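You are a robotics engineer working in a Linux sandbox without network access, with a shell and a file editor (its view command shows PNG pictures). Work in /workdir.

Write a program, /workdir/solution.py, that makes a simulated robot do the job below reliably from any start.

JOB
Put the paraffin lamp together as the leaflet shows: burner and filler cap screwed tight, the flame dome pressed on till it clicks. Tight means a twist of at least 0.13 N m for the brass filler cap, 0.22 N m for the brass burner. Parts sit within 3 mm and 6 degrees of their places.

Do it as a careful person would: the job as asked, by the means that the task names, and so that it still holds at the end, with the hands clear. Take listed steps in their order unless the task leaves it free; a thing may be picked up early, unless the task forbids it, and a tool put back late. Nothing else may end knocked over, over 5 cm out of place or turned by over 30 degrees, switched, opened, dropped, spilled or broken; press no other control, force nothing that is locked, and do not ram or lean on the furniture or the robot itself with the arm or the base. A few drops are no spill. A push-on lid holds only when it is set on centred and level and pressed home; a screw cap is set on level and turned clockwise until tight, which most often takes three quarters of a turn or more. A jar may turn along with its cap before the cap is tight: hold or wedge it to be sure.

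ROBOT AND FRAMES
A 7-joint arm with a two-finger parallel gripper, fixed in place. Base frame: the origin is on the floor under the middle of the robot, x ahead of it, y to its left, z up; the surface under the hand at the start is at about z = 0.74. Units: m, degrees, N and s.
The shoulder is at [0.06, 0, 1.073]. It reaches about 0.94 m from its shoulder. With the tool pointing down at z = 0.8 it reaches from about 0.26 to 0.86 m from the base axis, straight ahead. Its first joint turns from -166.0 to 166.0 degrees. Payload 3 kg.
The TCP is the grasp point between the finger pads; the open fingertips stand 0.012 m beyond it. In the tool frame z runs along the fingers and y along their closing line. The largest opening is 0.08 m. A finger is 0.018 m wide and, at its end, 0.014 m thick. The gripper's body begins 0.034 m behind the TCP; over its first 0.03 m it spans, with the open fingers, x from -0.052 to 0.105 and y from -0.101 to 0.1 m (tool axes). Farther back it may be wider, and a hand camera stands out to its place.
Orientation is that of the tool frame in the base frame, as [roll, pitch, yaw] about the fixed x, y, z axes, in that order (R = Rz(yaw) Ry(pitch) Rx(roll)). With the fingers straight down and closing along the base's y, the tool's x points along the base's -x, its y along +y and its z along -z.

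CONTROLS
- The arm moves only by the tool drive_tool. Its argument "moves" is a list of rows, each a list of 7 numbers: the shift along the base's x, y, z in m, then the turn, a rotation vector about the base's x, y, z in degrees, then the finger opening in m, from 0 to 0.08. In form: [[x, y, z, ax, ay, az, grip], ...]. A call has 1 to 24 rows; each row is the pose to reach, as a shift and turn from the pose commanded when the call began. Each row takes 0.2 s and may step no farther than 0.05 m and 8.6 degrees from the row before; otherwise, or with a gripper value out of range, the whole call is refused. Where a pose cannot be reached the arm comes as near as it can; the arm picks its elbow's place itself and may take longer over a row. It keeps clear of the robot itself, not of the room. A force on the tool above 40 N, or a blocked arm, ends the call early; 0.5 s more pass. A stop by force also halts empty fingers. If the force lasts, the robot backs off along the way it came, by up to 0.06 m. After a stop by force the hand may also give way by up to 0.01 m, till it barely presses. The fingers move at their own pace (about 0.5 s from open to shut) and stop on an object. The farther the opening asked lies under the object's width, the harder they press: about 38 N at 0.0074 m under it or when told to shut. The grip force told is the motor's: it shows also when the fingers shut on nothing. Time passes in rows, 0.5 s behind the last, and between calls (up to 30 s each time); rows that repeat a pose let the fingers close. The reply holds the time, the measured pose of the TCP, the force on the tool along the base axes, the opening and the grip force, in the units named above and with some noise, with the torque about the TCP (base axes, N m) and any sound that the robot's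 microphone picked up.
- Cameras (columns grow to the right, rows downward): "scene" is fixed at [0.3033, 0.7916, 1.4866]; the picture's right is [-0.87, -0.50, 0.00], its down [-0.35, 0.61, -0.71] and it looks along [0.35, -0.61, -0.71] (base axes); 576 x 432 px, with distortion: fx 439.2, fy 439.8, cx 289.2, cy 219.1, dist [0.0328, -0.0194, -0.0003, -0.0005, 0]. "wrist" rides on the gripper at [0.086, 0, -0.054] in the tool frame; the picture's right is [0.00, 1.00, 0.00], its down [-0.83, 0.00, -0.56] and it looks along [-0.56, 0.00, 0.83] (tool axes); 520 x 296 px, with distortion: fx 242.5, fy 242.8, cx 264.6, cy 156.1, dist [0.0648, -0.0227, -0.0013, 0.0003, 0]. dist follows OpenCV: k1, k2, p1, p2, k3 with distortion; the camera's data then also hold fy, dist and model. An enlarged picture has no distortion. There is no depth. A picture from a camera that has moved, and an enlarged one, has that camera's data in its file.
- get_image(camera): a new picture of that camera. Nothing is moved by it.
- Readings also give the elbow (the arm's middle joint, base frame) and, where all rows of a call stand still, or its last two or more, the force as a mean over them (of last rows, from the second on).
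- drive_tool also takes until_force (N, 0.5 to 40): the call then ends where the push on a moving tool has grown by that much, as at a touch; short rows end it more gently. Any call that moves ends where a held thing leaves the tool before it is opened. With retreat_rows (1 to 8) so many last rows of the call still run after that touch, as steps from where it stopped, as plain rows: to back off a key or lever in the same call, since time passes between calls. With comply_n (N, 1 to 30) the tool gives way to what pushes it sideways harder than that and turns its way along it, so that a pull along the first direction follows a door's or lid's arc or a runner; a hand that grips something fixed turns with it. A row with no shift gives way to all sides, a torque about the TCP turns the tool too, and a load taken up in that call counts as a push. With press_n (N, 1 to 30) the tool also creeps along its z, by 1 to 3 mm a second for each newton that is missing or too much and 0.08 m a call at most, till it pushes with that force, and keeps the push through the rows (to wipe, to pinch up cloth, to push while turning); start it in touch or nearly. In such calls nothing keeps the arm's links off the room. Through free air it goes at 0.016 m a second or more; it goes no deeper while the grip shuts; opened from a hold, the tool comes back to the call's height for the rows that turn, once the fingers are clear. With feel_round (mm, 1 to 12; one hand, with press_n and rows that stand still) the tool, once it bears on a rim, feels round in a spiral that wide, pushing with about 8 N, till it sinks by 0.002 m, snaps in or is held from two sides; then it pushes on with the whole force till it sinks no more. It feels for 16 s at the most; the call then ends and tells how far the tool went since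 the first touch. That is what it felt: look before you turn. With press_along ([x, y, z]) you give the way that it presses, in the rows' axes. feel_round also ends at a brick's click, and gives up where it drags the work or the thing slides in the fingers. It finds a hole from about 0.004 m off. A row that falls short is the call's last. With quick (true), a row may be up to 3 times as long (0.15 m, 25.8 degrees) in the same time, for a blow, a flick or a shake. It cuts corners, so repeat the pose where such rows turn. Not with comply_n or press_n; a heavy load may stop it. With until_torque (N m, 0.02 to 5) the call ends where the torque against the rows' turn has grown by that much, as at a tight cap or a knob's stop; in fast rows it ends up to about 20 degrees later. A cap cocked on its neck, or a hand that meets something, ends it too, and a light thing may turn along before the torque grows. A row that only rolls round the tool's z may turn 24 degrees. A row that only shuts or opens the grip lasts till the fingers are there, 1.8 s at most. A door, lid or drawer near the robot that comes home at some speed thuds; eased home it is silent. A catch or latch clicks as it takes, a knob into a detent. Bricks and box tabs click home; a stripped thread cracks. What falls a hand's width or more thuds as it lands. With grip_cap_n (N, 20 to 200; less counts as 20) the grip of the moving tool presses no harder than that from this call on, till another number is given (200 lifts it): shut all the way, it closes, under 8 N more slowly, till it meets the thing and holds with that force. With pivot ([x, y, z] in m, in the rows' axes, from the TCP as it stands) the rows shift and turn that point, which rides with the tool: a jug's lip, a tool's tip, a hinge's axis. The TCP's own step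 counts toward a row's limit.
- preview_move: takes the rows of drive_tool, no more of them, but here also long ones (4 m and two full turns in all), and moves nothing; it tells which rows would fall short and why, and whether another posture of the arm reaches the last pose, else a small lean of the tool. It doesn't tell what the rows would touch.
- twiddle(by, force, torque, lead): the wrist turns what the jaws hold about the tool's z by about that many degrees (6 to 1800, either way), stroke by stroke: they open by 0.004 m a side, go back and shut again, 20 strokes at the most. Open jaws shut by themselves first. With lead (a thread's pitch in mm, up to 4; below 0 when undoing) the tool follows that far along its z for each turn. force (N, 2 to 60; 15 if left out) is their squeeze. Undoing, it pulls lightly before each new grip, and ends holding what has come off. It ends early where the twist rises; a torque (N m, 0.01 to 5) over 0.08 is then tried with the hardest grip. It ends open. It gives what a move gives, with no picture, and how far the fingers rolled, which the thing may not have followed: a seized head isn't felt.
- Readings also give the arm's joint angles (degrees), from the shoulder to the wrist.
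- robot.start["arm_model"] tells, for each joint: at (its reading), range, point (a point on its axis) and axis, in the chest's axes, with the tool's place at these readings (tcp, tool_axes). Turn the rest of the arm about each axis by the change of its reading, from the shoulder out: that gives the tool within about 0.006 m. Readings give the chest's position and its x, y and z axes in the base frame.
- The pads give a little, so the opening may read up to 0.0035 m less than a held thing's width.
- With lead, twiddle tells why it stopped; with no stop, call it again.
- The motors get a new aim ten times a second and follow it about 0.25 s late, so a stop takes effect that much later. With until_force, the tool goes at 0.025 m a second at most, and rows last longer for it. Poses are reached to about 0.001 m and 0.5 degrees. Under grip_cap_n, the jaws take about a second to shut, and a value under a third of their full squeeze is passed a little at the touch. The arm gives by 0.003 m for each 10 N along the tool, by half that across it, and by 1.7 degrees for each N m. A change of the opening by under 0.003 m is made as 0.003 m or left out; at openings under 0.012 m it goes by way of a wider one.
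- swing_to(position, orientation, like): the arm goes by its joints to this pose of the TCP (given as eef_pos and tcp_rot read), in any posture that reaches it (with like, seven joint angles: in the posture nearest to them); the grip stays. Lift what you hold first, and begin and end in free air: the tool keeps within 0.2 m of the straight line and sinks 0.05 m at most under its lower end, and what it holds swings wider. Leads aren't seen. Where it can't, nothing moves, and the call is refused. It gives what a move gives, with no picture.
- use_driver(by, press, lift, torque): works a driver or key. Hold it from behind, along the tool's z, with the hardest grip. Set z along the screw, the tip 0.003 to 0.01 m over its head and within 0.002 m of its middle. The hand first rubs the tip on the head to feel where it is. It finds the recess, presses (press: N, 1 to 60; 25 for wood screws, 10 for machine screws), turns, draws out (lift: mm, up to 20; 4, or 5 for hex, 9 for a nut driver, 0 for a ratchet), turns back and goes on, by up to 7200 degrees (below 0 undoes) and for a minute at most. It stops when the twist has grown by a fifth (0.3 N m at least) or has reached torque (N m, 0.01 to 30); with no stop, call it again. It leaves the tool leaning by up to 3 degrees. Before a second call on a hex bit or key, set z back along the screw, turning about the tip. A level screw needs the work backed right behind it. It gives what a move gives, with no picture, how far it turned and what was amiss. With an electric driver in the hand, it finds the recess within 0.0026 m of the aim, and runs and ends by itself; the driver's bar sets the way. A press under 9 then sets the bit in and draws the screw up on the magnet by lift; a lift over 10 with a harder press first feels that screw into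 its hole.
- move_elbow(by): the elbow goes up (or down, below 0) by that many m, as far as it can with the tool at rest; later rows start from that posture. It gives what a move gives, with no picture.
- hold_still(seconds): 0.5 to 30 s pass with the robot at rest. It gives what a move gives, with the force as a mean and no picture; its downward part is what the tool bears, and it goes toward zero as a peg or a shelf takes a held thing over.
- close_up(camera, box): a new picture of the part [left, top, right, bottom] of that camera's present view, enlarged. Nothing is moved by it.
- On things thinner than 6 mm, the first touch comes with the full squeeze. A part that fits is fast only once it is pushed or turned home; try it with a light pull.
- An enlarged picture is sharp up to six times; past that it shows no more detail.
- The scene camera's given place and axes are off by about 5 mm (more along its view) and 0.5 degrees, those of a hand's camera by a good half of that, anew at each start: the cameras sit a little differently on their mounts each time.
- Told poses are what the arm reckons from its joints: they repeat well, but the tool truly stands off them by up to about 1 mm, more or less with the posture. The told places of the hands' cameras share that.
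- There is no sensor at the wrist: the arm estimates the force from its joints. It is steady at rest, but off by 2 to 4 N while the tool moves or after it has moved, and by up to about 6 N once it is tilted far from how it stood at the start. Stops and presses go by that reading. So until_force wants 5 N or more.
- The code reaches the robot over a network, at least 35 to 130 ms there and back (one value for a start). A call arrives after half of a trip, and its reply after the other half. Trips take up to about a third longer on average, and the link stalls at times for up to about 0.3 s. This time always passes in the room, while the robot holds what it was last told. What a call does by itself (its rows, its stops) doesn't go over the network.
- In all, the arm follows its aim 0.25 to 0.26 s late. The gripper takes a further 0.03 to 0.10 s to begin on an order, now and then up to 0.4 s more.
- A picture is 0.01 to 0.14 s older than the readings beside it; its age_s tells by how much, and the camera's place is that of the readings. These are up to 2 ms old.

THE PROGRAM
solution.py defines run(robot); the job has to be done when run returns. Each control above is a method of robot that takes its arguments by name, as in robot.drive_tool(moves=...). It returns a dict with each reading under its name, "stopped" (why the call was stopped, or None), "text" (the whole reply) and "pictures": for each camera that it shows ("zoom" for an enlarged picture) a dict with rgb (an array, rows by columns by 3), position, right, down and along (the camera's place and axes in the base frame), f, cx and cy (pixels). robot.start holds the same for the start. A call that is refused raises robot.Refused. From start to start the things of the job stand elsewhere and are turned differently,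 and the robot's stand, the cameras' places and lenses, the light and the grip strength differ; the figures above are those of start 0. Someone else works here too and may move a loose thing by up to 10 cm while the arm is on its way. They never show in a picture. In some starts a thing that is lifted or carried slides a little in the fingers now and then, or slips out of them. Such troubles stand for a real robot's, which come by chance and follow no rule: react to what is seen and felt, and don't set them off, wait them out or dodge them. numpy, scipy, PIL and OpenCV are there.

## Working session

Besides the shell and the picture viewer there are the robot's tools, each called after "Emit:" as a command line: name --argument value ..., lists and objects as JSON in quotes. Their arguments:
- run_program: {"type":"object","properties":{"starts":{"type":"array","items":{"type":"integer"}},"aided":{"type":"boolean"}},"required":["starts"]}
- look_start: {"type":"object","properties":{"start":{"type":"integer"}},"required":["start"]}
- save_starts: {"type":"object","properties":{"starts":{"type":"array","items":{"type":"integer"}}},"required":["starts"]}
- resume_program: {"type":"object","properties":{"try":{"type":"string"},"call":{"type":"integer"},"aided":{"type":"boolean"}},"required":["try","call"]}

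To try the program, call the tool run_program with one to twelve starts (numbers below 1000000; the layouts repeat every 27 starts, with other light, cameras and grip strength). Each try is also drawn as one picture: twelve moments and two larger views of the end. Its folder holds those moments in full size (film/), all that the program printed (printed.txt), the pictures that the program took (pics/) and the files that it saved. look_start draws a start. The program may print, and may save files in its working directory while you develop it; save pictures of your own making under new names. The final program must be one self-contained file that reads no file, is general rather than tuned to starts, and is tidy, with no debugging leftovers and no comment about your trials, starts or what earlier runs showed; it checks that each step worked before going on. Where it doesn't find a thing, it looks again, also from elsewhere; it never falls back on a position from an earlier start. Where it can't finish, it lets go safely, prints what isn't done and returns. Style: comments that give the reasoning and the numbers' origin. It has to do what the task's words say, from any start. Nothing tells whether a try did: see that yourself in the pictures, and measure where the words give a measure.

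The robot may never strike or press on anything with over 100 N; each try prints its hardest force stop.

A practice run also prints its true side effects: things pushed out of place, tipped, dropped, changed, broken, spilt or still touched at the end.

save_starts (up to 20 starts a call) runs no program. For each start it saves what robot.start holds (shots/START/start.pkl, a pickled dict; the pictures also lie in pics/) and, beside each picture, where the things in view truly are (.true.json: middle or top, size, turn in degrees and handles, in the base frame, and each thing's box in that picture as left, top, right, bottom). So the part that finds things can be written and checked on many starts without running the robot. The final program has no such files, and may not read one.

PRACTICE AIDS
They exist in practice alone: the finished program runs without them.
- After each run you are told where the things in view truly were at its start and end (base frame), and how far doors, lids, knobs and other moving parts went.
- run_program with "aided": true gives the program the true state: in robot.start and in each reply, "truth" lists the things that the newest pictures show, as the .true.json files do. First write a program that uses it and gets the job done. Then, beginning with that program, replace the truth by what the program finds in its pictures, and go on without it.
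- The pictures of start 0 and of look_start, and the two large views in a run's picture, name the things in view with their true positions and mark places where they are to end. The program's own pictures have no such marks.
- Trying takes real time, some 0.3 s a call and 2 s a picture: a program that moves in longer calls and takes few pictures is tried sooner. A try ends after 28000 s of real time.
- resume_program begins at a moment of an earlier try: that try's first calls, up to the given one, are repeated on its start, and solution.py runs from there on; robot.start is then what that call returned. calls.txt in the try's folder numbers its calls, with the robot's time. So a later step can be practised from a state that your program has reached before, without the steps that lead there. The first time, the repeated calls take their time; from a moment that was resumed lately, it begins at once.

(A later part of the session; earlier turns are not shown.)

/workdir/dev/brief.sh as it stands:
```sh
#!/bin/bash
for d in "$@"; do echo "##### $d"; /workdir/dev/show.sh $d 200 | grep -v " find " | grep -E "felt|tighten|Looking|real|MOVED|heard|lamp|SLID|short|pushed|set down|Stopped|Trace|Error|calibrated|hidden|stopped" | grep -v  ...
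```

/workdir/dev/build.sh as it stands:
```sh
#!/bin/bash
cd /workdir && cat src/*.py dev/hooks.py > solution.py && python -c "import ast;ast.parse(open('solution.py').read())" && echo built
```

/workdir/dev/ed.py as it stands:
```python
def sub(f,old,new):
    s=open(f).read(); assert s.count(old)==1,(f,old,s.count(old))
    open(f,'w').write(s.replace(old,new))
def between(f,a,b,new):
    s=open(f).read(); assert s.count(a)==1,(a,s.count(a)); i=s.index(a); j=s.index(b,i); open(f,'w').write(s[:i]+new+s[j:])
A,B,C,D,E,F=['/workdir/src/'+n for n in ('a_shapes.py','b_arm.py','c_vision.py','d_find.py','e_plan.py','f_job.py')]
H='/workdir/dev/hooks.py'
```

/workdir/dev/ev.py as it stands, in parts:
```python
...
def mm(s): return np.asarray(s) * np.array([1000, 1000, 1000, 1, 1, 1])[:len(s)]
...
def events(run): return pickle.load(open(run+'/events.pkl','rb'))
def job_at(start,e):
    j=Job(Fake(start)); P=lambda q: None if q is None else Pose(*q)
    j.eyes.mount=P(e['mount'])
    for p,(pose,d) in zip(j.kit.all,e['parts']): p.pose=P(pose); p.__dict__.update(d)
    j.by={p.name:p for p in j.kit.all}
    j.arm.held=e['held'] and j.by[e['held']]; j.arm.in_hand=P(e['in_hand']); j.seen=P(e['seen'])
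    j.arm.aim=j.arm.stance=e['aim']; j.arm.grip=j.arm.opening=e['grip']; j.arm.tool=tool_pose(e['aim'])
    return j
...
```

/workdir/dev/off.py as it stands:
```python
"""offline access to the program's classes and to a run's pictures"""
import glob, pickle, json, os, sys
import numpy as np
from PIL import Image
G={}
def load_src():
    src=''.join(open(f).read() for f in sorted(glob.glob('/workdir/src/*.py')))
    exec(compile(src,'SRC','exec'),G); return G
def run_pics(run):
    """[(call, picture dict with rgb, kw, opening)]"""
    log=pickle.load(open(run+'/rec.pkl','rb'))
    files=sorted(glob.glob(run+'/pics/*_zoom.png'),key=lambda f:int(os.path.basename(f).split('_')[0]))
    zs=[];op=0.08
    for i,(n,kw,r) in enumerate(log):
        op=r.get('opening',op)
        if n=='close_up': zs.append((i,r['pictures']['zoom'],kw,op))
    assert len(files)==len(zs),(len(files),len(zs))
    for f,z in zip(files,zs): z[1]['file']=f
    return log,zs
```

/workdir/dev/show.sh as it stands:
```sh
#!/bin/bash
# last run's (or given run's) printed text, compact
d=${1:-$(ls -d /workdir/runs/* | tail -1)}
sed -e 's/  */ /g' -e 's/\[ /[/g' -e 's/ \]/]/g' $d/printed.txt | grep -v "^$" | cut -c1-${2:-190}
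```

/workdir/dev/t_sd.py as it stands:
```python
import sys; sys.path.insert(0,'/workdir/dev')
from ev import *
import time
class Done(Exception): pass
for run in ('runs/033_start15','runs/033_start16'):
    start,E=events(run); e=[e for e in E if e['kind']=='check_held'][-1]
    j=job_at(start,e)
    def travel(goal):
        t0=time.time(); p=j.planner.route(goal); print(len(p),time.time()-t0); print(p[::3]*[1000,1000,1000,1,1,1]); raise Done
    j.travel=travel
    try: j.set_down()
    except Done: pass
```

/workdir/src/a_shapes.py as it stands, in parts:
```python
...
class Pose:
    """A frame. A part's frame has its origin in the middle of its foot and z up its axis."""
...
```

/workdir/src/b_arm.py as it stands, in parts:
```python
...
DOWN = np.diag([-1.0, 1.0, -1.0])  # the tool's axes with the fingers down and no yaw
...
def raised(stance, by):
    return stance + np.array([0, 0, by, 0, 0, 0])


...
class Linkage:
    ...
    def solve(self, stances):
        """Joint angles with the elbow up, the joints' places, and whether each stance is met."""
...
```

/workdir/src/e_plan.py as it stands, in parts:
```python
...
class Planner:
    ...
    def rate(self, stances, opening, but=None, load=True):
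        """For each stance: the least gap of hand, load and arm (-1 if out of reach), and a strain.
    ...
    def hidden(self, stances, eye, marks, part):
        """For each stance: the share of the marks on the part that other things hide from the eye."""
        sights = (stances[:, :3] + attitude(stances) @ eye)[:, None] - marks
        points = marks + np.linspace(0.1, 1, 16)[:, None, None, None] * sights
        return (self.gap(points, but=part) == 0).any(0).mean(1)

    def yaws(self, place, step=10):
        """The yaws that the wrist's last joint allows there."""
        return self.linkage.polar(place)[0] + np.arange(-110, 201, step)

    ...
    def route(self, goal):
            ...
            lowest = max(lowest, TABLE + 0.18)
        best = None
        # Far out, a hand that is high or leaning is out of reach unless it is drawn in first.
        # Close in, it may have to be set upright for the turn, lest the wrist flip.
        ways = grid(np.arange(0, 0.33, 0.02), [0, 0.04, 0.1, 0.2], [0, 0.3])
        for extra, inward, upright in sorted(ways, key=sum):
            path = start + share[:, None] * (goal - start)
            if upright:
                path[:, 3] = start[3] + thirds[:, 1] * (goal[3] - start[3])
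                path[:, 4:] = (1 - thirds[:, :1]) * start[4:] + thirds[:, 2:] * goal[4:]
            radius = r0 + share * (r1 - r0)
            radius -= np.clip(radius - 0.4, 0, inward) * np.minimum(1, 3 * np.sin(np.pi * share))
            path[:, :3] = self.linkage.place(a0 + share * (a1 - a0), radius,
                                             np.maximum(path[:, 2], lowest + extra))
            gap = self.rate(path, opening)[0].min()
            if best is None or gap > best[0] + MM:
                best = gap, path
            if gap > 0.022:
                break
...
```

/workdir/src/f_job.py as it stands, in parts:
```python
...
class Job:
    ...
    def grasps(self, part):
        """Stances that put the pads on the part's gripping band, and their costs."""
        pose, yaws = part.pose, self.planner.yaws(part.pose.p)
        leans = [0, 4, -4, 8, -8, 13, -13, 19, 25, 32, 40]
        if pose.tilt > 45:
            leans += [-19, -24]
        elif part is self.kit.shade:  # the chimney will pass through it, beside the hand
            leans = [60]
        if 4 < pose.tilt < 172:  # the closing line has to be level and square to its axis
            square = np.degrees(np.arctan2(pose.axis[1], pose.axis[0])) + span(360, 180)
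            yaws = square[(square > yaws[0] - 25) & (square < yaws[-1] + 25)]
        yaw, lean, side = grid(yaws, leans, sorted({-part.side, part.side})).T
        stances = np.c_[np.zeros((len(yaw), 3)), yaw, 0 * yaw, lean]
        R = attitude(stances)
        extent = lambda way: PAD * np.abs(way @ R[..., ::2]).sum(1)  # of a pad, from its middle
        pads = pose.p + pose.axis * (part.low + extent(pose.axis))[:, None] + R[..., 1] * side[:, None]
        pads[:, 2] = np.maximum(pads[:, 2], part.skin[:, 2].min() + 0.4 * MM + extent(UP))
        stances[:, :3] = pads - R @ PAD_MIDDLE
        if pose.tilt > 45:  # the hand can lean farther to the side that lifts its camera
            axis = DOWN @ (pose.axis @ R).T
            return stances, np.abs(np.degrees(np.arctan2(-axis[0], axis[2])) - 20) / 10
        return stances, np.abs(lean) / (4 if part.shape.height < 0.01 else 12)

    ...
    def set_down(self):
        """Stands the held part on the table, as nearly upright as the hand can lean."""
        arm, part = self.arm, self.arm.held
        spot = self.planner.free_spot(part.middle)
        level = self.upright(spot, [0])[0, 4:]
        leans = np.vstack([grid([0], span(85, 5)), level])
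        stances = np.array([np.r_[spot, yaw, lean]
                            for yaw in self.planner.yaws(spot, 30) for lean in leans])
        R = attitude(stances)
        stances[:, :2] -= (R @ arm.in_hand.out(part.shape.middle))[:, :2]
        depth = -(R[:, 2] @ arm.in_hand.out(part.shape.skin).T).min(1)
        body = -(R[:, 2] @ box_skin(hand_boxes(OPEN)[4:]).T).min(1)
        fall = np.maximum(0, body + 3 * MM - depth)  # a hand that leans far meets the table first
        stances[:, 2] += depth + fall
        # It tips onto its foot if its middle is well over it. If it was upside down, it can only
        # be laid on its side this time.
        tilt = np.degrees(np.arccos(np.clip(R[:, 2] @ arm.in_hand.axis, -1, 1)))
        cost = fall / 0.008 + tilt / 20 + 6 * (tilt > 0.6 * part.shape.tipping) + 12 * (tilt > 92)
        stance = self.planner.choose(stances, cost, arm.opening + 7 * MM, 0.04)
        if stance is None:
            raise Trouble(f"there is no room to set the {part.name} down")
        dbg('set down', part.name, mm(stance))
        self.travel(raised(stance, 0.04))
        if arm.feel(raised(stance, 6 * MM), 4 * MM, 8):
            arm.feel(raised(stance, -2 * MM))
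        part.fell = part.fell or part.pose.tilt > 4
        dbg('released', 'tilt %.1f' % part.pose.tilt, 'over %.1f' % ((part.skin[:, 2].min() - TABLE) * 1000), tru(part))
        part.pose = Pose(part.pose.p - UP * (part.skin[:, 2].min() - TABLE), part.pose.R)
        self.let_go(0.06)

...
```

```bash
cd /workdir; cat > /tmp/t.py <<'EOF'
import sys; sys.path.insert(0,'/workdir/dev')
from ev import *
for run,goal in (('runs/033_start15',[358.2,297.3,780.2+40,145.5,0,65]),):
    start,E=events(run); e=[e for e in E if e['kind']=='check_held'][-1]
    j=job_at(start,e); goal=np.array(goal)/[1000,1000,1000,1,1,1]
    s=j.arm.aim; print(run,mm(s),mm(goal))
    share=np.linspace(0,1,16); thirds = np.clip(3 * share[:, None] - [0, 1, 2], 0, 1)
    for up in (0.04,0.08):
        path=s+share[:,None]*(goal-s); path[:,2]=np.maximum(path[:,2],s[2]+up)
        path[:, 3] = s[3] + thirds[:, 1] * (goal[3] - s[3])
        path[:, 4:] = (1 - thirds[:, :1]) * s[4:] + thirds[:, 2:] * goal[4:]
        ang,pts,met=j.arm.linkage.solve(path); gaps,strain=j.planner.rate(path,j.arm.opening)
        print(up); print(np.c_[path*[1000,1000,1000,1,1,1],ang,met,gaps*1000])
EOF
python /tmp/t.py
```

```text
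runs/033_start15 [356.5 320.8 783.9 265.4   0.  -24. ] [358.2 297.3 820.2 145.5   0.   65. ]
0.04
[[  356.5   320.8   823.9   265.4     0.    -24.     51.6    17.8    -0.4   134.7   -17.4    49.2  -200.2     1.     27.4]
 [  356.7   319.2   823.9   265.4     0.    -19.2    50.3    15.8    -0.4   138.    -16.     43.1  -202.1     0.  -1000. ]
 [  356.8   317.7   823.9   265.4     0.    -14.4    49.1    14.1    -0.3   141.3   -14.1    37.1  -204.4     0.  -1000. ]
 [  356.9   316.1   823.9   265.4     0.     -9.6    47.9    12.7    -0.3   144.5   -11.3    30.9  -207.6     0.  -1000. ]
 [  357.    314.5   823.9   265.4     0.     -4.8    47.     11.7    -0.2   147.4    -7.1    24.8  -212.1     0.  -1000. ]
 [  357.1   313.    823.9   265.4     0.      0.     46.5    10.9    -0.    150.2    -0.     18.9  -218.9     0.  -1000. ]
 [  357.2   311.4   823.9   241.4     0.      0.     46.3    10.8    -0.    150.3    -0.     18.8  -195.1     1.     29.8]
 [  357.3   309.8   823.9   217.4     0.      0.     46.2    10.7     0.    150.5    -0.     18.8  -171.2     1.     49. ]
 [  357.4   308.3   823.9   193.4     0.      0.     46.     10.6     0.    150.7    -0.     18.7  -147.4     1.     18. ]
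 [  357.5   306.7   823.9   169.5     0.      0.     45.9    10.5     0.    150.9    -0.     18.6  -123.6     1.     18. ]
 [  357.6   305.1   823.9   145.5     0.      0.     45.7    10.4    -0.    151.1    -0.     18.5   -99.8     1.     48. ]
 [  357.8   303.6   823.9   145.5     0.     13.     46.     10.5    -1.    150.    -37.3    21.1   -65.3     1.     52.8]
 [  357.9   302.    823.9   145.5     0.     26.     50.4    11.4    -1.3   147.5   -57.2    30.9   -44.1     1.     64.7]
 [  358.    300.4   823.9   145.5     0.     39.     56.4    13.7    -1.4   145.2   -66.2    43.1   -31.8     1.     80. ]
 [  358.1   298.9   823.9   145.5     0.     52.     62.4    17.7    -1.3   142.7   -70.1    56.    -23.8     1.     65.5]
 [  358.2   297.3   823.9   145.5     0.     65.     67.8    23.5    -1.3   139.4   -71.7    68.9   -18.2     1.     51.9]]
0.08
[[  356.5   320.8   863.9   265.4     0.    -24.     51.9    12.3    -0.3   134.9   -16.1    54.2  -201.9     0.  -1000. ]
 [  356.7   319.2   863.9   265.4     0.    -19.2    50.6    10.1    -0.3   138.3   -14.5    48.5  -203.8     0.  -1000. ]
 [  356.8   317.7   863.9   265.4     0.    -14.4    49.4     8.1    -0.3   141.6   -12.5    42.7  -206.1     0.  -1000. ]
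 [  356.9   316.1   863.9   265.4     0.     -9.6    48.2     6.4    -0.2   144.8    -9.7    36.8  -209.2     0.  -1000. ]
 [  357.    314.5   863.9   265.4     0.     -4.8    47.2     5.1    -0.1   147.8    -5.8    31.1  -213.3     0.  -1000. ]
 [  357.1   313.    863.9   265.4     0.      0.     46.5     4.      0.    150.6    -0.     25.4  -218.9     0.  -1000. ]
 [  357.2   311.4   863.9   241.4     0.      0.     46.3     3.8     0.    150.8    -0.     25.3  -195.1     1.     42.5]
 [  357.3   309.8   863.9   217.4     0.      0.     46.2     3.7     0.    151.     -0.     25.3  -171.2     1.     54.7]
 [  357.4   308.3   863.9   193.4     0.      0.     46.      3.6     0.    151.2    -0.     25.2  -147.4     1.     31.6]
 [  357.5   306.7   863.9   169.5     0.      0.     45.9     3.4     0.    151.4    -0.     25.2  -123.6     1.     31.6]
 [  357.6   305.1   863.9   145.5     0.      0.     45.7     3.3     0.    151.6    -0.     25.1   -99.8     1.     53.9]
 [  357.8   303.6   863.9   145.5     0.     13.     47.      3.3    -0.6   151.4   -29.9    26.4   -72.      1.     70.2]
 [  357.9   302.    863.9   145.5     0.     26.     51.      4.4    -0.9   149.3   -50.3    34.5   -51.3     1.     89.8]
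 [  358.    300.4   863.9   145.5     0.     39.     56.7     6.8    -1.    147.1   -61.3    45.7   -37.9     1.    102. ]
 [  358.1   298.9   863.9   145.5     0.     52.     62.6    10.9    -1.1   144.7   -67.     58.1   -29.      1.    101. ]
 [  358.2   297.3   863.9   145.5     0.     65.     67.8    16.7    -1.1   141.7   -70.     70.6   -22.5     1.     91.9]]
```

```bash
cd /workdir; cat > /tmp/e3.py <<'EOF'
import sys; sys.path.insert(0,'/workdir/dev')
from ed import *
sub(E,"""        thirds = np.clip(3 * share[:, None] - [0, 1, 2], 0, 1)
""","""        yaws = np.clip([start[3] - a0, goal[3] - a1], -100, 190) + [a0, a1]
        detour = np.array([start[3:], [yaws[0], 0, 0], [yaws[1], 0, 0], goal[3:]]).T
""")
sub(E,"""                path[:, 3] = start[3] + thirds[:, 1] * (goal[3] - start[3])
                path[:, 4:] = (1 - thirds[:, :1]) * start[4:] + thirds[:, 2:] * goal[4:]
""","""                path[:, 3:] = np.transpose([np.interp(3 * share, range(4), a) for a in detour])
""")
EOF
python /tmp/e3.py; python dev/t_sd.py
```

```text
set down burner [358.2 297.3 780.2 145.5   0.   65. ]
21 1.0723750591278076
[[356.5 320.8 823.9 265.4   0.  -24. ]
 [333.4 292.  823.9 252.1   0.  -12.6]
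 [335.3 290.2 823.9 238.7   0.   -1.3]
 [337.1 288.4 823.9 198.6   0.    0. ]
 [339.  286.6 823.9 155.1   0.    0. ]
 [340.8 284.8 823.9 145.5   0.   23.9]
 [350.5 290.9 823.9 145.5   0.   54.7]]
set down wick tube [475.  279.2 836.4 104.1   0.  -75. ]
23 0.6686797142028809
[[ 584.9  260.7 1065.    -9.5    0.     4.1]
 [ 569.   264.9 1065.     6.8    0.    -7.2]
 [ 553.2  268.5 1065.    23.     0.   -18.5]
 [ 537.4  271.6 1065.    39.2    0.   -29.8]
 [ 521.7  274.2 1065.    55.4    0.   -41.1]
 [ 506.   276.4 1065.    71.6    0.   -52.4]
 [ 490.4  278.  1065.    87.9    0.   -63.7]
 [ 475.   279.2 1065.   104.1    0.   -75. ]]
```

```bash
cd /workdir; cat > /tmp/t.py <<'EOF'
import sys; sys.path.insert(0,'/workdir/dev')
from ev import *
run='runs/033_start16'
start,E=events(run); k=[i for i,e in enumerate(E) if e['kind']=='study'][-1]; e=E[k]
j=job_at(start,e)
for p,a in zip(j.kit.all,e['after']): p.pose=Pose(*a)
part=j.kit.wick
st,cost=j.grasps(part); hid=j.planner.hidden(st,j.eyes.mount.p,part.marks,part); gaps,strain=j.planner.rate(raised(st,.004),0.036,part)
print(np.c_[st*[1000,1000,1000,1,1,1],cost,hid,gaps*1000,strain,j.arm.linkage.solve(st)[0]])
EOF
python /tmp/t.py
```

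```text
[[  584.1   260.7   755.1    -9.4    -0.      0.     10.3     0.      6.2     0.5    26.4    37.5     0.    117.      0.     25.5    35.8]
 [  584.8   260.6   755.1    -9.4    -0.      4.      9.9     0.      5.      0.2    26.     38.3     0.2   114.4     4.3    30.7    31.7]
 [  583.4   260.8   755.     -9.4    -0.     -4.     10.7     0.      8.      0.8    26.8    37.     -0.4   119.3    -6.1    20.5    41.5]
 [  585.5   260.4   755.2    -9.4    -0.      8.      9.5     0.      2.      0.     25.4    39.2     0.3   111.5     7.5    36.     28.7]
 [  582.7   260.9   754.9    -9.4    -0.     -8.     11.1     0.     10.6     1.1    27.     36.8    -1.1   121.2   -14.6    16.1    49.5]
 [  586.2   260.3   755.2    -9.4    -0.     13.      9.      0.      0.      0.     24.6    40.7     0.4   107.7    10.4    42.9    25.9]
 [  583.2   260.8   755.     -9.4    -0.    -13.     11.6     0.  -1000.      1.4    27.6    36.8    -2.9   122.2   -29.2    11.7    63. ]
 [  587.    260.2   755.2    -9.4    -0.     19.      8.4     0.      0.      0.     23.6    43.      0.4   102.6    12.9    51.1    23.6]
 [  587.7   260.1   755.1    -9.4    -0.     25.      7.8     0.      0.      0.     22.5    45.8     0.4    97.2    14.8    59.4    22.1]
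 [  588.2   260.    755.     -9.4    -0.     32.      7.1     0.      0.      0.     21.2    49.7     0.4    90.1    16.6    69.1    21. ]
 [  588.6   259.9   754.7    -9.4    -0.     40.      6.3     0.      0.      0.     19.8    55.      0.5    81.2    18.4    80.3    20.5]
 [  583.7   260.7   755.     -9.4    -0.    -19.     12.2     0.  -1000.      1.5    28.3    37.3    -5.3   121.4   -52.4     9.1    84.9]
 [  584.    260.7   755.     -9.4    -0.    -24.     12.7     0.  -1000.      2.     29.     37.7    -6.6   119.4   -72.2     9.5   104.2]
 [  584.1   260.7   755.1   170.6     0.      0.      6.3     1.      6.2     0.5    26.4    37.5     0.    117.      0.     25.4  -144.2]
 [  583.4   260.8   755.    170.6     0.      4.      6.7     1.      8.      0.8    26.8    37.     -0.4   119.4    -6.1    20.5  -138.5]
 [  584.8   260.6   755.1   170.6     0.     -4.      5.9     1.      5.      0.2    26.     38.3     0.2   114.4     4.3    30.7  -148.3]
 [  582.7   260.9   754.9   170.6     0.      8.      7.1     1.     10.6     1.1    27.     36.8    -1.1   121.2   -14.7    16.   -130.5]
 [  585.5   260.4   755.2   170.6     0.     -8.      5.5     1.      3.      0.     25.4    39.2     0.3   111.6     7.5    36.   -151.3]
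 [  583.2   260.8   755.    170.6     0.     13.      7.6     0.5 -1000.      1.4    27.6    36.8    -2.9   122.3   -29.2    11.7  -117. ]
 [  586.2   260.3   755.2   170.6     0.    -13.      5.      1.      1.      0.     24.6    40.7     0.4   107.7    10.4    42.8  -154.1]
 [  583.7   260.7   755.    170.6     0.     19.      8.2     0.3 -1000.      1.5    28.3    37.3    -5.3   121.4   -52.5     9.1   -95. ]
 [  584.    260.7   755.    170.6     0.     25.      8.8     0.3 -1000.      1.5    29.2    37.7    -6.8   119.    -75.9     9.8   -72.1]
 [  584.3   260.6   754.9   170.6     0.     32.      9.5     0.3 -1000.      1.2    30.7    37.9    -6.9   117.3   -96.7    13.9   -50.7]
 [  584.5   260.6   754.7   170.6     0.     40.     10.3     0.2 -1000.      0.8    32.9    37.6    -6.3   117.7  -111.5    21.3   -34.6]
 [  587.    260.2   755.2   170.6     0.    -19.      4.4     1.      0.      0.     23.5    43.      0.4   102.7    12.9    51.1  -156.4]
 [  587.6   260.1   755.1   170.6     0.    -24.      3.9     1.      0.      0.     22.7    45.3     0.4    98.1    14.6    58.   -157.7]]
```

```bash
cd /workdir; cat > /tmp/e4.py <<'EOF'
import sys; sys.path.insert(0,'/workdir/dev')
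from ed import *
sub(F,"""        if pose.tilt > 45:  # the hand can lean farther to the side that lifts its camera
            axis = DOWN @ (pose.axis @ R).T
            return stances, np.abs(np.degrees(np.arctan2(-axis[0], axis[2])) - 20) / 10
""","""        if pose.tilt > 45:  # to stand it up, the hand can lean far only to the side that lifts its camera
            axis = DOWN @ (pose.axis @ R).T
            needed = np.degrees(np.arctan2(-axis[0], axis[2]))
            return stances, np.abs(needed - 20) / 10 + 8 * (needed < -35)
""")
sub(F,"""        cost = fall / 0.008 + tilt / 20 + 6 * (tilt > 0.6 * part.shape.tipping) + 12 * (tilt > 92)
""","""        topples = (tilt > 0.6 * part.shape.tipping) | (fall > 0.02)
        cost = fall / 0.008 + tilt / 20 + 6 * topples + 12 * (tilt > 92)
""")
EOF
python /tmp/e4.py; python dev/t_sd.py; dev/build.sh; cat > /tmp/x.py <<'EOF'
import re
s=open('/workdir/dev/dry.py').read()
print('ok')
EOF
timeout 500 python dev/dry.py 9 10 2>&1 | cut -c1-900
```

```text
set down burner [358.2 297.3 780.2 145.5   0.   65. ]
21 1.208449363708496
[[356.5 320.8 823.9 265.4   0.  -24. ]
 [333.4 292.  823.9 252.1   0.  -12.6]
 [335.3 290.2 823.9 238.7   0.   -1.3]
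 [337.1 288.4 823.9 198.6   0.    0. ]
 [339.  286.6 823.9 155.1   0.    0. ]
 [340.8 284.8 823.9 145.5   0.   23.9]
 [350.5 290.9 823.9 145.5   0.   54.7]]
set down wick tube [472.1 290.8 789.3 104.1   0.  -40. ]
20 0.28493213653564453
[[584.9 260.7 925.   -9.5   0.    4.1]
 [566.  267.7 925.    9.5   0.   -3.3]
 [547.1 273.9 925.   28.4   0.  -10.6]
 [528.2 279.3 925.   47.3   0.  -18. ]
 [509.4 283.9 925.   66.2   0.  -25.3]
 [490.7 287.7 925.   85.2   0.  -32.7]
 [472.1 290.8 925.  104.1   0.  -40. ]]
built
L9 rows 2002 cpu 22 j6 16 |  | red: hid 0 gap 42 yaw -20 lean 4 | cap: hid 0 gap 37 yaw 70 lean 0, sweep 310 | tube: hid 0 gap 23 yaw -10 lean 13 | cork: hid 0 gap 46 yaw 20 lean 4 | burner: hid 0 gap 16 yaw 100 lean 0, sweep 310, sweep 120 | ring: hid 0 gap 43 yaw 72 lean 0 | holder: hid 0 gap 29 yaw 10 lean -4 | dome: hid 0 gap 26 yaw 10 lean -4 | chimney: hid 0 gap 23 yaw -30 lean 0 | shade: hid 0 gap 11 yaw 120 lean 60
L10 rows 1973 cpu 21 j6 17 |  | red: hid 0 gap 28 yaw -10 lean 8 | cap: hid 0 gap 37 yaw 70 lean 0, sweep 310 | tube: hid 0 gap 21 yaw 0 lean 0 | cork: hid 0 gap 46 yaw 20 lean 4 | burner: hid 0 gap 18 yaw 20 lean 0, sweep 310, sweep 125 | ring: hid 0 gap 29 yaw 72 lean 0 | holder: hid 0 gap 30 yaw 10 lean 19 | dome: hid 0 gap 35 yaw 10 lean 13 | chimney: hid 0 gap 23 yaw -30 lean 0 | shade: hid 0 gap 11 yaw 90 lean 60
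```

Emit:
run_program --starts '[9,10,11,13]' --aided true

```text
start 9: the program ran to its end; ended at 816 s after 694 calls; force stops 0; side effects: none; picture: runs/034_start9/film.png
truly, at the start (base frame, m): paraffin lamp tank middle [0.695, 0.146, 0.787], turned -87.0 degrees; small red washer middle [0.526, -0.085, 0.742], turned -57.0 degrees; wick tube middle [0.421, 0.186, 0.777], turned 18.0 degrees; cork washer middle [0.491, 0.032, 0.756], turned -92.0 degrees; shade ring middle [0.751, -0.036, 0.747], turned -79.0 degrees; chimney holder middle [0.741, 0.421, 0.748], turned 68.0 degrees; glass chimney middle [0.57, 0.421, 0.81], turned -13.0 degrees; lamp shade middle [0.839, -0.275, 0.789], turned -59.0 degrees; brass filler cap middle [0.599, -0.139, 0.748], turned 112.0 degrees; brass burner middle [0.655, 0.413, 0.757], turned -169.0 degrees; steel flame dome middle [0.793, 0.322, 0.751], turned -172.0 degrees; washer board middle [0.49, 0.007, 0.747], turned -92.0 degrees
truly, at the end (base frame, m): paraffin lamp tank middle [0.695, 0.146, 0.787], turned -87.0 degrees; shade ring middle [0.695, 0.145, 0.851], turned -81.0 degrees; chimney holder middle [0.695, 0.145, 0.856], turned 81.0 degrees; glass chimney middle [0.696, 0.145, 0.922], turned -62.0 degrees; lamp shade middle [0.696, 0.146, 0.897], turned 143.0 degrees; steel flame dome middle [0.695, 0.146, 0.869], turned -153.0 degrees; washer board middle [0.489, 0.01, 0.747], turned -92.0 degrees; wick block middle [0.58, 0.3, 0.763], turned -90.0 degrees

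start 10: the program ran to its end; ended at 777 s after 671 calls; force stops 0; side effects: none; picture: runs/034_start10/film.png
truly, at the start (base frame, m): paraffin lamp tank middle [0.636, 0.078, 0.787], turned -84.0 degrees; small red washer middle [0.462, 0.087, 0.742], turned -114.0 degrees; wick tube middle [0.712, 0.204, 0.777], turned 64.0 degrees; cork washer middle [0.492, -0.094, 0.756], turned -75.0 degrees; shade ring middle [0.734, -0.118, 0.747], turned 16.0 degrees; chimney holder middle [0.34, 0.279, 0.748], turned 41.0 degrees; glass chimney middle [0.656, 0.396, 0.81], turned -40.0 degrees; lamp shade middle [0.712, -0.322, 0.789], turned -135.0 degrees; brass filler cap middle [0.539, -0.282, 0.748], turned 90.0 degrees; brass burner middle [0.644, 0.23, 0.757], turned 164.0 degrees; steel flame dome middle [0.432, 0.171, 0.751], turned -110.0 degrees; wick block middle [0.53, 0.25, 0.763], turned -90.0 degrees; washer board middle [0.499, -0.118, 0.747], turned -75.0 degrees
truly, at the end (base frame, m): paraffin lamp tank middle [0.636, 0.078, 0.787], turned -84.0 degrees; shade ring middle [0.636, 0.079, 0.851], turned 15.0 degrees; glass chimney middle [0.635, 0.078, 0.922], turned -2.0 degrees; lamp shade middle [0.637, 0.079, 0.897], turned -138.0 degrees; wick block middle [0.53, 0.25, 0.763], turned -90.0 degrees

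start 11: the program ran to its end; ended at 838 s after 733 calls; force stops 0; side effects: none; picture: runs/034_start11/film.png
truly, at the start (base frame, m): paraffin lamp tank middle [0.753, 0.131, 0.787], turned -86.0 degrees; small red washer middle [0.703, -0.002, 0.742], turned 18.0 degrees; wick tube middle [0.699, 0.491, 0.777], turned -140.0 degrees; cork washer middle [0.52, -0.038, 0.756], turned -92.0 degrees; shade ring middle [0.885, -0.095, 0.747], turned 168.0 degrees; chimney holder middle [0.769, 0.428, 0.748], turned -159.0 degrees; glass chimney middle [0.758, 0.339, 0.81], turned -92.0 degrees; lamp shade middle [0.62, -0.295, 0.789], turned 95.0 degrees; brass filler cap middle [0.529, -0.178, 0.748], turned 102.0 degrees; brass burner middle [0.623, 0.034, 0.757], turned -58.0 degrees; steel flame dome middle [0.674, 0.388, 0.751], turned 176.0 degrees; washer board middle [0.519, -0.063, 0.747], turned -92.0 degrees
truly, at the end (base frame, m): paraffin lamp tank middle [0.753, 0.129, 0.787], turned -98.0 degrees; shade ring middle [0.752, 0.129, 0.851], turned 166.0 degrees; glass chimney middle [0.753, 0.13, 0.922], turned -34.0 degrees; lamp shade middle [0.752, 0.13, 0.897], turned 95.0 degrees; wick block middle [0.63, 0.25, 0.763], turned -90.0 degrees

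start 13: the program ran to its end; ended at 780 s after 640 calls; force stops 0; side effects: none; picture: runs/034_start13/film.png
truly, at the start (base frame, m): paraffin lamp tank middle [0.6, 0.239, 0.787], turned 166.0 degrees; small red washer middle [0.831, 0.205, 0.742], turned 74.0 degrees; wick tube middle [0.381, 0.316, 0.777], turned -12.0 degrees; cork washer middle [0.52, 0.053, 0.756], turned -75.0 degrees; shade ring middle [0.7, 0.044, 0.747], turned 92.0 degrees; chimney holder middle [0.658, 0.511, 0.748], turned -54.0 degrees; glass chimney middle [0.339, 0.471, 0.81], turned -160.0 degrees; lamp shade middle [0.702, -0.175, 0.789], turned -3.0 degrees; brass filler cap middle [0.433, -0.096, 0.748], turned 43.0 degrees; brass burner middle [0.438, 0.203, 0.757], turned -51.0 degrees; steel flame dome middle [0.505, 0.62, 0.751], turned -132.0 degrees; washer board middle [0.527, 0.029, 0.747], turned -75.0 degrees
truly, at the end (base frame, m): paraffin lamp tank middle [0.596, 0.243, 0.787], turned 160.0 degrees; small red washer middle [0.546, 0.261, 0.822], turned -106.0 degrees; shade ring middle [0.596, 0.243, 0.851], turned 157.0 degrees; glass chimney middle [0.596, 0.244, 0.922], turned -125.0 degrees; lamp shade middle [0.595, 0.245, 0.897], turned 47.0 degrees; wick block middle [0.53, 0.4, 0.763], turned -90.0 degrees
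```

```bash
cd /workdir; dev/brief.sh runs/034_start*
```

```text
##### runs/034_start10
#70/0 calibrated 0.93 [-0.2 -2.3 -0.9] [-1.6 -3.8 -2.6] [635. 78.4 738.9] [635.1 78.4 818.9] [640.8 25.7 818.9] T[636,78] y-84 t0 z740
#179/31 tightened True T[641,25] y97 t0 z824 T[636,78] y-84 t0 z740
#295/76 SLID
#350/85 tightened True T[636,78] y-92 t0 z824 T[636,78] y-84 t0 z740
#391/100 SLID
#429/114 hidden burner
 #460 drive_tool t=568.9 p=[0.4307, 0.1713, 0.7902] F=[0.7, -0.5, -1.8] o=0.0255 g=0.1 | stopped in row 5: the held thing left the tool
Looking again: the flame dome slipped out of the fingers.
 #503 MOVED steel flame dome [0.427, 0.186, 0.751] t0 -> [0.436, 0.204, 0.751] t0, tcp None t=None
 #504 MOVED steel flame dome [0.436, 0.204, 0.751] t0 -> [0.444, 0.222, 0.751] t0, tcp None t=None
Looking again: the flame dome is not where it was.
 #505 MOVED steel flame dome [0.444, 0.222, 0.751] t0 -> [0.451, 0.237, 0.751] t0, tcp [0.4239, 0.1811, 0.8131] t=597.2
 #580 drive_tool t=666.9 p=[0.6345, 0.0783, 0.8921] F=[-2.9, -3.0, 3.5] o=0.0 g=22.1 | heard: snap
#648/194 SLID
The lamp is put together.
real 866 s, cpu 124 s {'drive_tool': (233, 355), 'close_up': (376, 145), 'drive_tool/until_force': (53, 121), 'move_elbow': (1, 1), 'drive_tool/press_n': (8, 72)}
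real peak MB 359
##### runs/034_start11
#72/0 calibrated 0.95 [-0.2 -0.1 1.7] [-1.2 -0.1 2.2] [753. 130.9 739.2] [753. 130.9 819.4] [756.4 78.1 819.4] T[753,131] y-86 t0 z740
Looking again: the red washer is not where it was.
#159/18 short [-0.1 0.5 7. -0.1 -0. 0.1] [-2.5, 2.0, -0.1] T[756,78] y28 t19 z825
#161/19 SLID
Looking again: the red washer did not go down.
#164/20 SLID
#165/20 set down red washer [509.4 131.3 754.6 176.7 0. -15.]
 #217 MOVED lamp shade [0.62, -0.295, 0.789] t0 -> [0.681, -0.265, 0.789] t0, tcp [0.5156, -0.1907, 0.8503] t=213.2
#244/35 SLID
#291/41 tightened True T[756,78] y-178 t0 z824 T[753,131] y-86 t0 z740
 #464 MOVED small red washer [0.757, 0.077, 0.822] t0 -> [0.746, 0.077, 0.822] t0, tcp [0.7526, 0.1293, 0.8392] t=541.6
 #464 MOVED brass filler cap [0.757, 0.077, 0.832] t0 -> [0.745, 0.077, 0.832] t0, tcp [0.7526, 0.1293, 0.8392] t=541.6
#464/95 tightened True T[753,129] y-90 t0 z824 T[753,129] y-98 t0 z740
 #598 drive_tool t=695.7 p=[0.7522, 0.1296, 0.8928] F=[-12.5, -1.3, 25.3] o=0.0 g=31.5 | heard: snap
Looking again: the shade is not where it was.
The lamp is put together.
real 889 s, cpu 115 s {'drive_tool': (240, 365), 'close_up': (425, 138), 'move_elbow': (4, 3), 'drive_tool/until_force': (55, 118), 'drive_tool/press_n': (9, 103)}
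real peak MB 322
##### runs/034_start13
#72/0 calibrated 0.89 [2.4 -1.8 2.1] [0.6 2.6 2.] [600. 238.6 737.9] [600. 238.6 817.9] [548.4 251. 817.9] T[600,239] y166 t0 z740
 #113 MOVED small red washer [0.549, 0.251, 0.83] t14 -> [0.55, 0.251, 0.822] t0, tcp [0.5493, 0.2509, 0.8368] t=126.5
#113/15 pushed [0.8 -0.2 2.9 0.1 -0. 0.1] [0.6, -0.4, 5.3] T[550,251] y-167 t0 z820
#137/33 SLID
#158/50 pushed [0.5 0.2 2.6 -0.1 -0. 0.1] [-1.2, -1.1, 3.4] T[549,252] y-98 t0 z820
#195/65 short [0.5 -0.7 9.5 -0.1 0.2 -0.3] [-0.6, -0.8, 2.1] T[549,252] y115 t0 z832
 #198 drive_tool t=228.7 p=[0.5466, 0.2506, 0.8446] F=[0.0, 0.6, 2.0] o=0.0241 g=18.2 | the tool went since the first touch: [-0.0028, -0.0009, -0.0002] / stopped in row 4: it sank and bears again, or
#240/71 tightened True T[546,251] y111 t0 z824 T[598,241] y169 t0 z740
#281/87 SLID
#285/88 short [0.4 -0.4 11.4 0. -0.2 -0.1] [0.4, -1.6, 0.9] T[598,242] y17 t0 z805
 #288 drive_tool t=353.9 p=[0.5985, 0.2418, 0.8511] F=[0.4, -1.6, 1.8] o=0.0121 g=24.6 | the tool went since the first touch: [-0.0003, -0.0002, -0.011] / stopped in row 4: it sank and bears again, or
 #416 MOVED small red washer [0.546, 0.251, 0.822] t0 -> [0.546, 0.261, 0.822] t0, tcp [0.5972, 0.2406, 0.8393] t=527.6
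 #416 MOVED brass filler cap [0.546, 0.251, 0.832] t0 -> [0.546, 0.261, 0.832] t0, tcp [0.5972, 0.2406, 0.8393] t=527.6
#416/127 tightened True T[596,243] y-43 t0 z824 T[596,243] y160 t0 z740
#446/139 SLID
 #548 drive_tool t=671.6 p=[0.5953, 0.2429, 0.8934] F=[-0.3, -0.5, -1.8] o=0.0 g=21.4 | heard: snap
The lamp is put together.
real 870 s, cpu 114 s {'drive_tool': (235, 357), 'close_up': (336, 123), 'move_elbow': (2, 1), 'drive_tool/until_force': (57, 136), 'drive_tool/press_n': (10, 90)}
real peak MB 328
##### runs/034_start9
#70/0 calibrated 0.94 [-1.7 2.8 -0.4] [0.1 0.4 1.5] [695.1 145.6 738.7] [695.1 145.6 818.8] [698. 92.7 818.9] T[695,146] y-87 t0 z740
#182/31 tightened True T[698,93] y108 t0 z824 T[695,146] y-87 t0 z740
#353/85 tightened True T[695,146] y114 t0 z824 T[695,146] y-87 t0 z740
#384/97 SLID
 #481 drive_tool t=606.4 p=[0.6946, 0.145, 0.8928] F=[-2.2, -1.5, 6.3] o=0.0 g=16.1 | heard: snap
#510/146 SLID
Looking again: the glass chimney slid down in the fingers.
 #606 drive_tool t=725.0 p=[0.8382, -0.2741, 0.862] F=[2.8, -3.5, -0.3] o=0.0511 g=0.1 | stopped in row 5: the held thing left the tool
Looking again: the shade slipped out of the fingers.
The lamp is put together.
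real 873 s, cpu 116 s {'drive_tool': (240, 362), 'close_up': (387, 150), 'move_elbow': (4, 2), 'drive_tool/until_force': (55, 122), 'drive_tool/press_n': (8, 73)}
real peak MB 319
```

```bash
cd /workdir; for s in 9 10 11 13; do echo "## $s"; dev/show.sh runs/034_start$s 260 | grep -E " (pressed|felt|slipped|tightened|opened) "; done
```

```text
## 9
#180/31 pressed [1.2, -0.2, 6.3] -0.05 22.2
#181/31 felt stopped in row 2: the torque grew by the amount asked; the commanded pose is now the measured one -1.1753559875976265 [3.4, 0.1, 1.4] 0.02 T[698,93] y109 t0 z824 T[655,413] y-169 t0 z740 T[695,146] y-87 t0 z740
#182/31 slipped [-0.2 0. 1.4 -34. -0.2 -0.1] [-1.2, -3.0, 2.5] 0.13
#182/31 tightened True T[698,93] y108 t0 z824 T[695,146] y-87 t0 z740
#183/31 opened T[698,93] y108 t0 z824 T[695,146] y-87 t0 z740
#351/85 pressed [-2.9, 0.9, 5.9] -0.04 22.6
#352/85 felt stopped in row 3: the torque grew by the amount asked; the commanded pose is now the measured one -2.5917857199565475 [2.6, 1.9, 0.7] -0.41 T[698,93] y108 t0 z824 T[695,146] y115 t0 z824 T[695,146] y-87 t0 z740
#353/85 slipped [-0. -0.4 1.4 -32.4 -0.1 -0.3] [-2.2, 1.5, 3.5] -0.08
#353/85 tightened True T[695,146] y114 t0 z824 T[695,146] y-87 t0 z740
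#354/85 opened T[695,146] y114 t0 z824 T[695,146] y-87 t0 z740
#481/134 pressed [-0.6 -0.5 2. -0. 0.1 -0.1] [-2.2, -1.5, 6.3]
Looking again: the shade slipped out of the fingers.
## 10
#177/31 pressed [-2.6, -0.6, 4.4] 0.13 23.7
#178/31 felt stopped in row 2: the torque grew by the amount asked; the commanded pose is now the measured one -1.452113694586302 [1.4, -0.2, 0.8] -0.2 T[641,25] y98 t0 z824 T[644,230] y164 t0 z740 T[636,78] y-84 t0 z740
#179/31 slipped [0.3 -0.7 2.9 -34. -0. -0.1] [-1.7, -3.0, 5.5] 0.32
#179/31 tightened True T[641,25] y97 t0 z824 T[636,78] y-84 t0 z740
#180/31 opened T[641,25] y97 t0 z824 T[636,78] y-84 t0 z740
#348/85 pressed [-2.0, 0.4, 7.0] 0.0 24.0
#349/85 felt stopped in row 3: the torque grew by the amount asked; the commanded pose is now the measured one -4.202993916092325 [0.0, -0.6, 1.4] -0.1 T[641,25] y97 t0 z824 T[636,78] y-92 t0 z824 T[636,78] y-84 t0 z740
#350/85 slipped [0.7 0.6 0.7 -33.5 -0. 0.1] [-1.4, 0.4, 5.7] 0.19
#350/85 tightened True T[636,78] y-92 t0 z824 T[636,78] y-84 t0 z740
#351/85 opened T[636,78] y-92 t0 z824 T[636,78] y-84 t0 z740
Looking again: the flame dome slipped out of the fingers.
#580/166 pressed [0.1 0.1 1.2 -0.2 -0. 0.2] [-2.9, -3.0, 3.5]
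## 11
#289/41 pressed [-2.9, 0.3, 6.8] -0.01 36.0
#290/41 felt stopped in row 2: the torque grew by the amount asked; the commanded pose is now the measured one -1.0616003754452095 [0.3, -0.8, 0.5] -0.35 T[756,78] y-174 t0 z824 T[623,34] y-58 t0 z740 T[753,131] y-86 t0 z740
#291/41 slipped [0.4 0.1 3.2 -33.6 0. -0.1] [-4.6, -0.5, 6.5] 0.12
#291/41 tightened True T[756,78] y-178 t0 z824 T[753,131] y-86 t0 z740
#292/41 opened T[757,77] y-177 t0 z824 T[753,130] y-86 t0 z740
#462/95 pressed [-3.3, 0.7, 3.2] -0.12 40.1
#463/95 felt stopped in row 6: the torque grew by the amount asked; the commanded pose is now the measured one -10.258620681448896 [-0.6, 1.2, 0.6] -0.41 T[757,77] y-177 t0 z824 T[753,130] y-75 t0 z824 T[753,130] y-86 t0 z740
#464/95 slipped [-0.3 0. 0.5 -32.5 -0. -0.1] [-3.1, 0.0, 0.2] 0.56
#464/95 tightened True T[753,129] y-90 t0 z824 T[753,129] y-98 t0 z740
#465/95 opened T[753,129] y-90 t0 z824 T[753,129] y-98 t0 z740
#598/144 pressed [0.2 0.5 1.4 -0.2 0.1 -0.2] [-12.5, -1.3, 25.3]
## 13
#238/71 pressed [-1.9, -0.5, 8.5] -0.14 27.5
#239/71 felt stopped in row 2: the torque grew by the amount asked; the commanded pose is now the measured one -1.161618217689977 [1.6, -0.6, 0.4] -0.32 T[546,251] y111 t0 z824 T[438,203] y-51 t0 z740 T[598,241] y169 t0 z740
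#240/71 slipped [0.3 0.2 1.3 -33.4 0.1 0.1] [-0.5, 0.7, 2.5] 0.03
#240/71 tightened True T[546,251] y111 t0 z824 T[598,241] y169 t0 z740
#241/71 opened T[546,251] y111 t0 z824 T[598,241] y169 t0 z740
#414/127 pressed [-2.9, -0.1, 7.3] -0.32 27.8
#415/127 felt stopped in row 2: the torque grew by the amount asked; the commanded pose is now the measured one -1.2994009950891012 [0.3, 0.1, 1.7] -0.37 T[546,251] y111 t0 z824 T[598,241] y-34 t0 z824 T[598,241] y169 t0 z740
#416/127 slipped [-0.3 -0.1 1.6 -32.8 0.1 -0.2] [-2.1, -3.1, 3.1] 0.34
#416/127 tightened True T[596,243] y-43 t0 z824 T[596,243] y160 t0 z740
#417/127 opened T[596,243] y-43 t0 z824 T[596,243] y160 t0 z740
#548/176 pressed [0.2 0.4 3.5 0. 0. -0.1] [-0.3, -0.5, -1.8]
```

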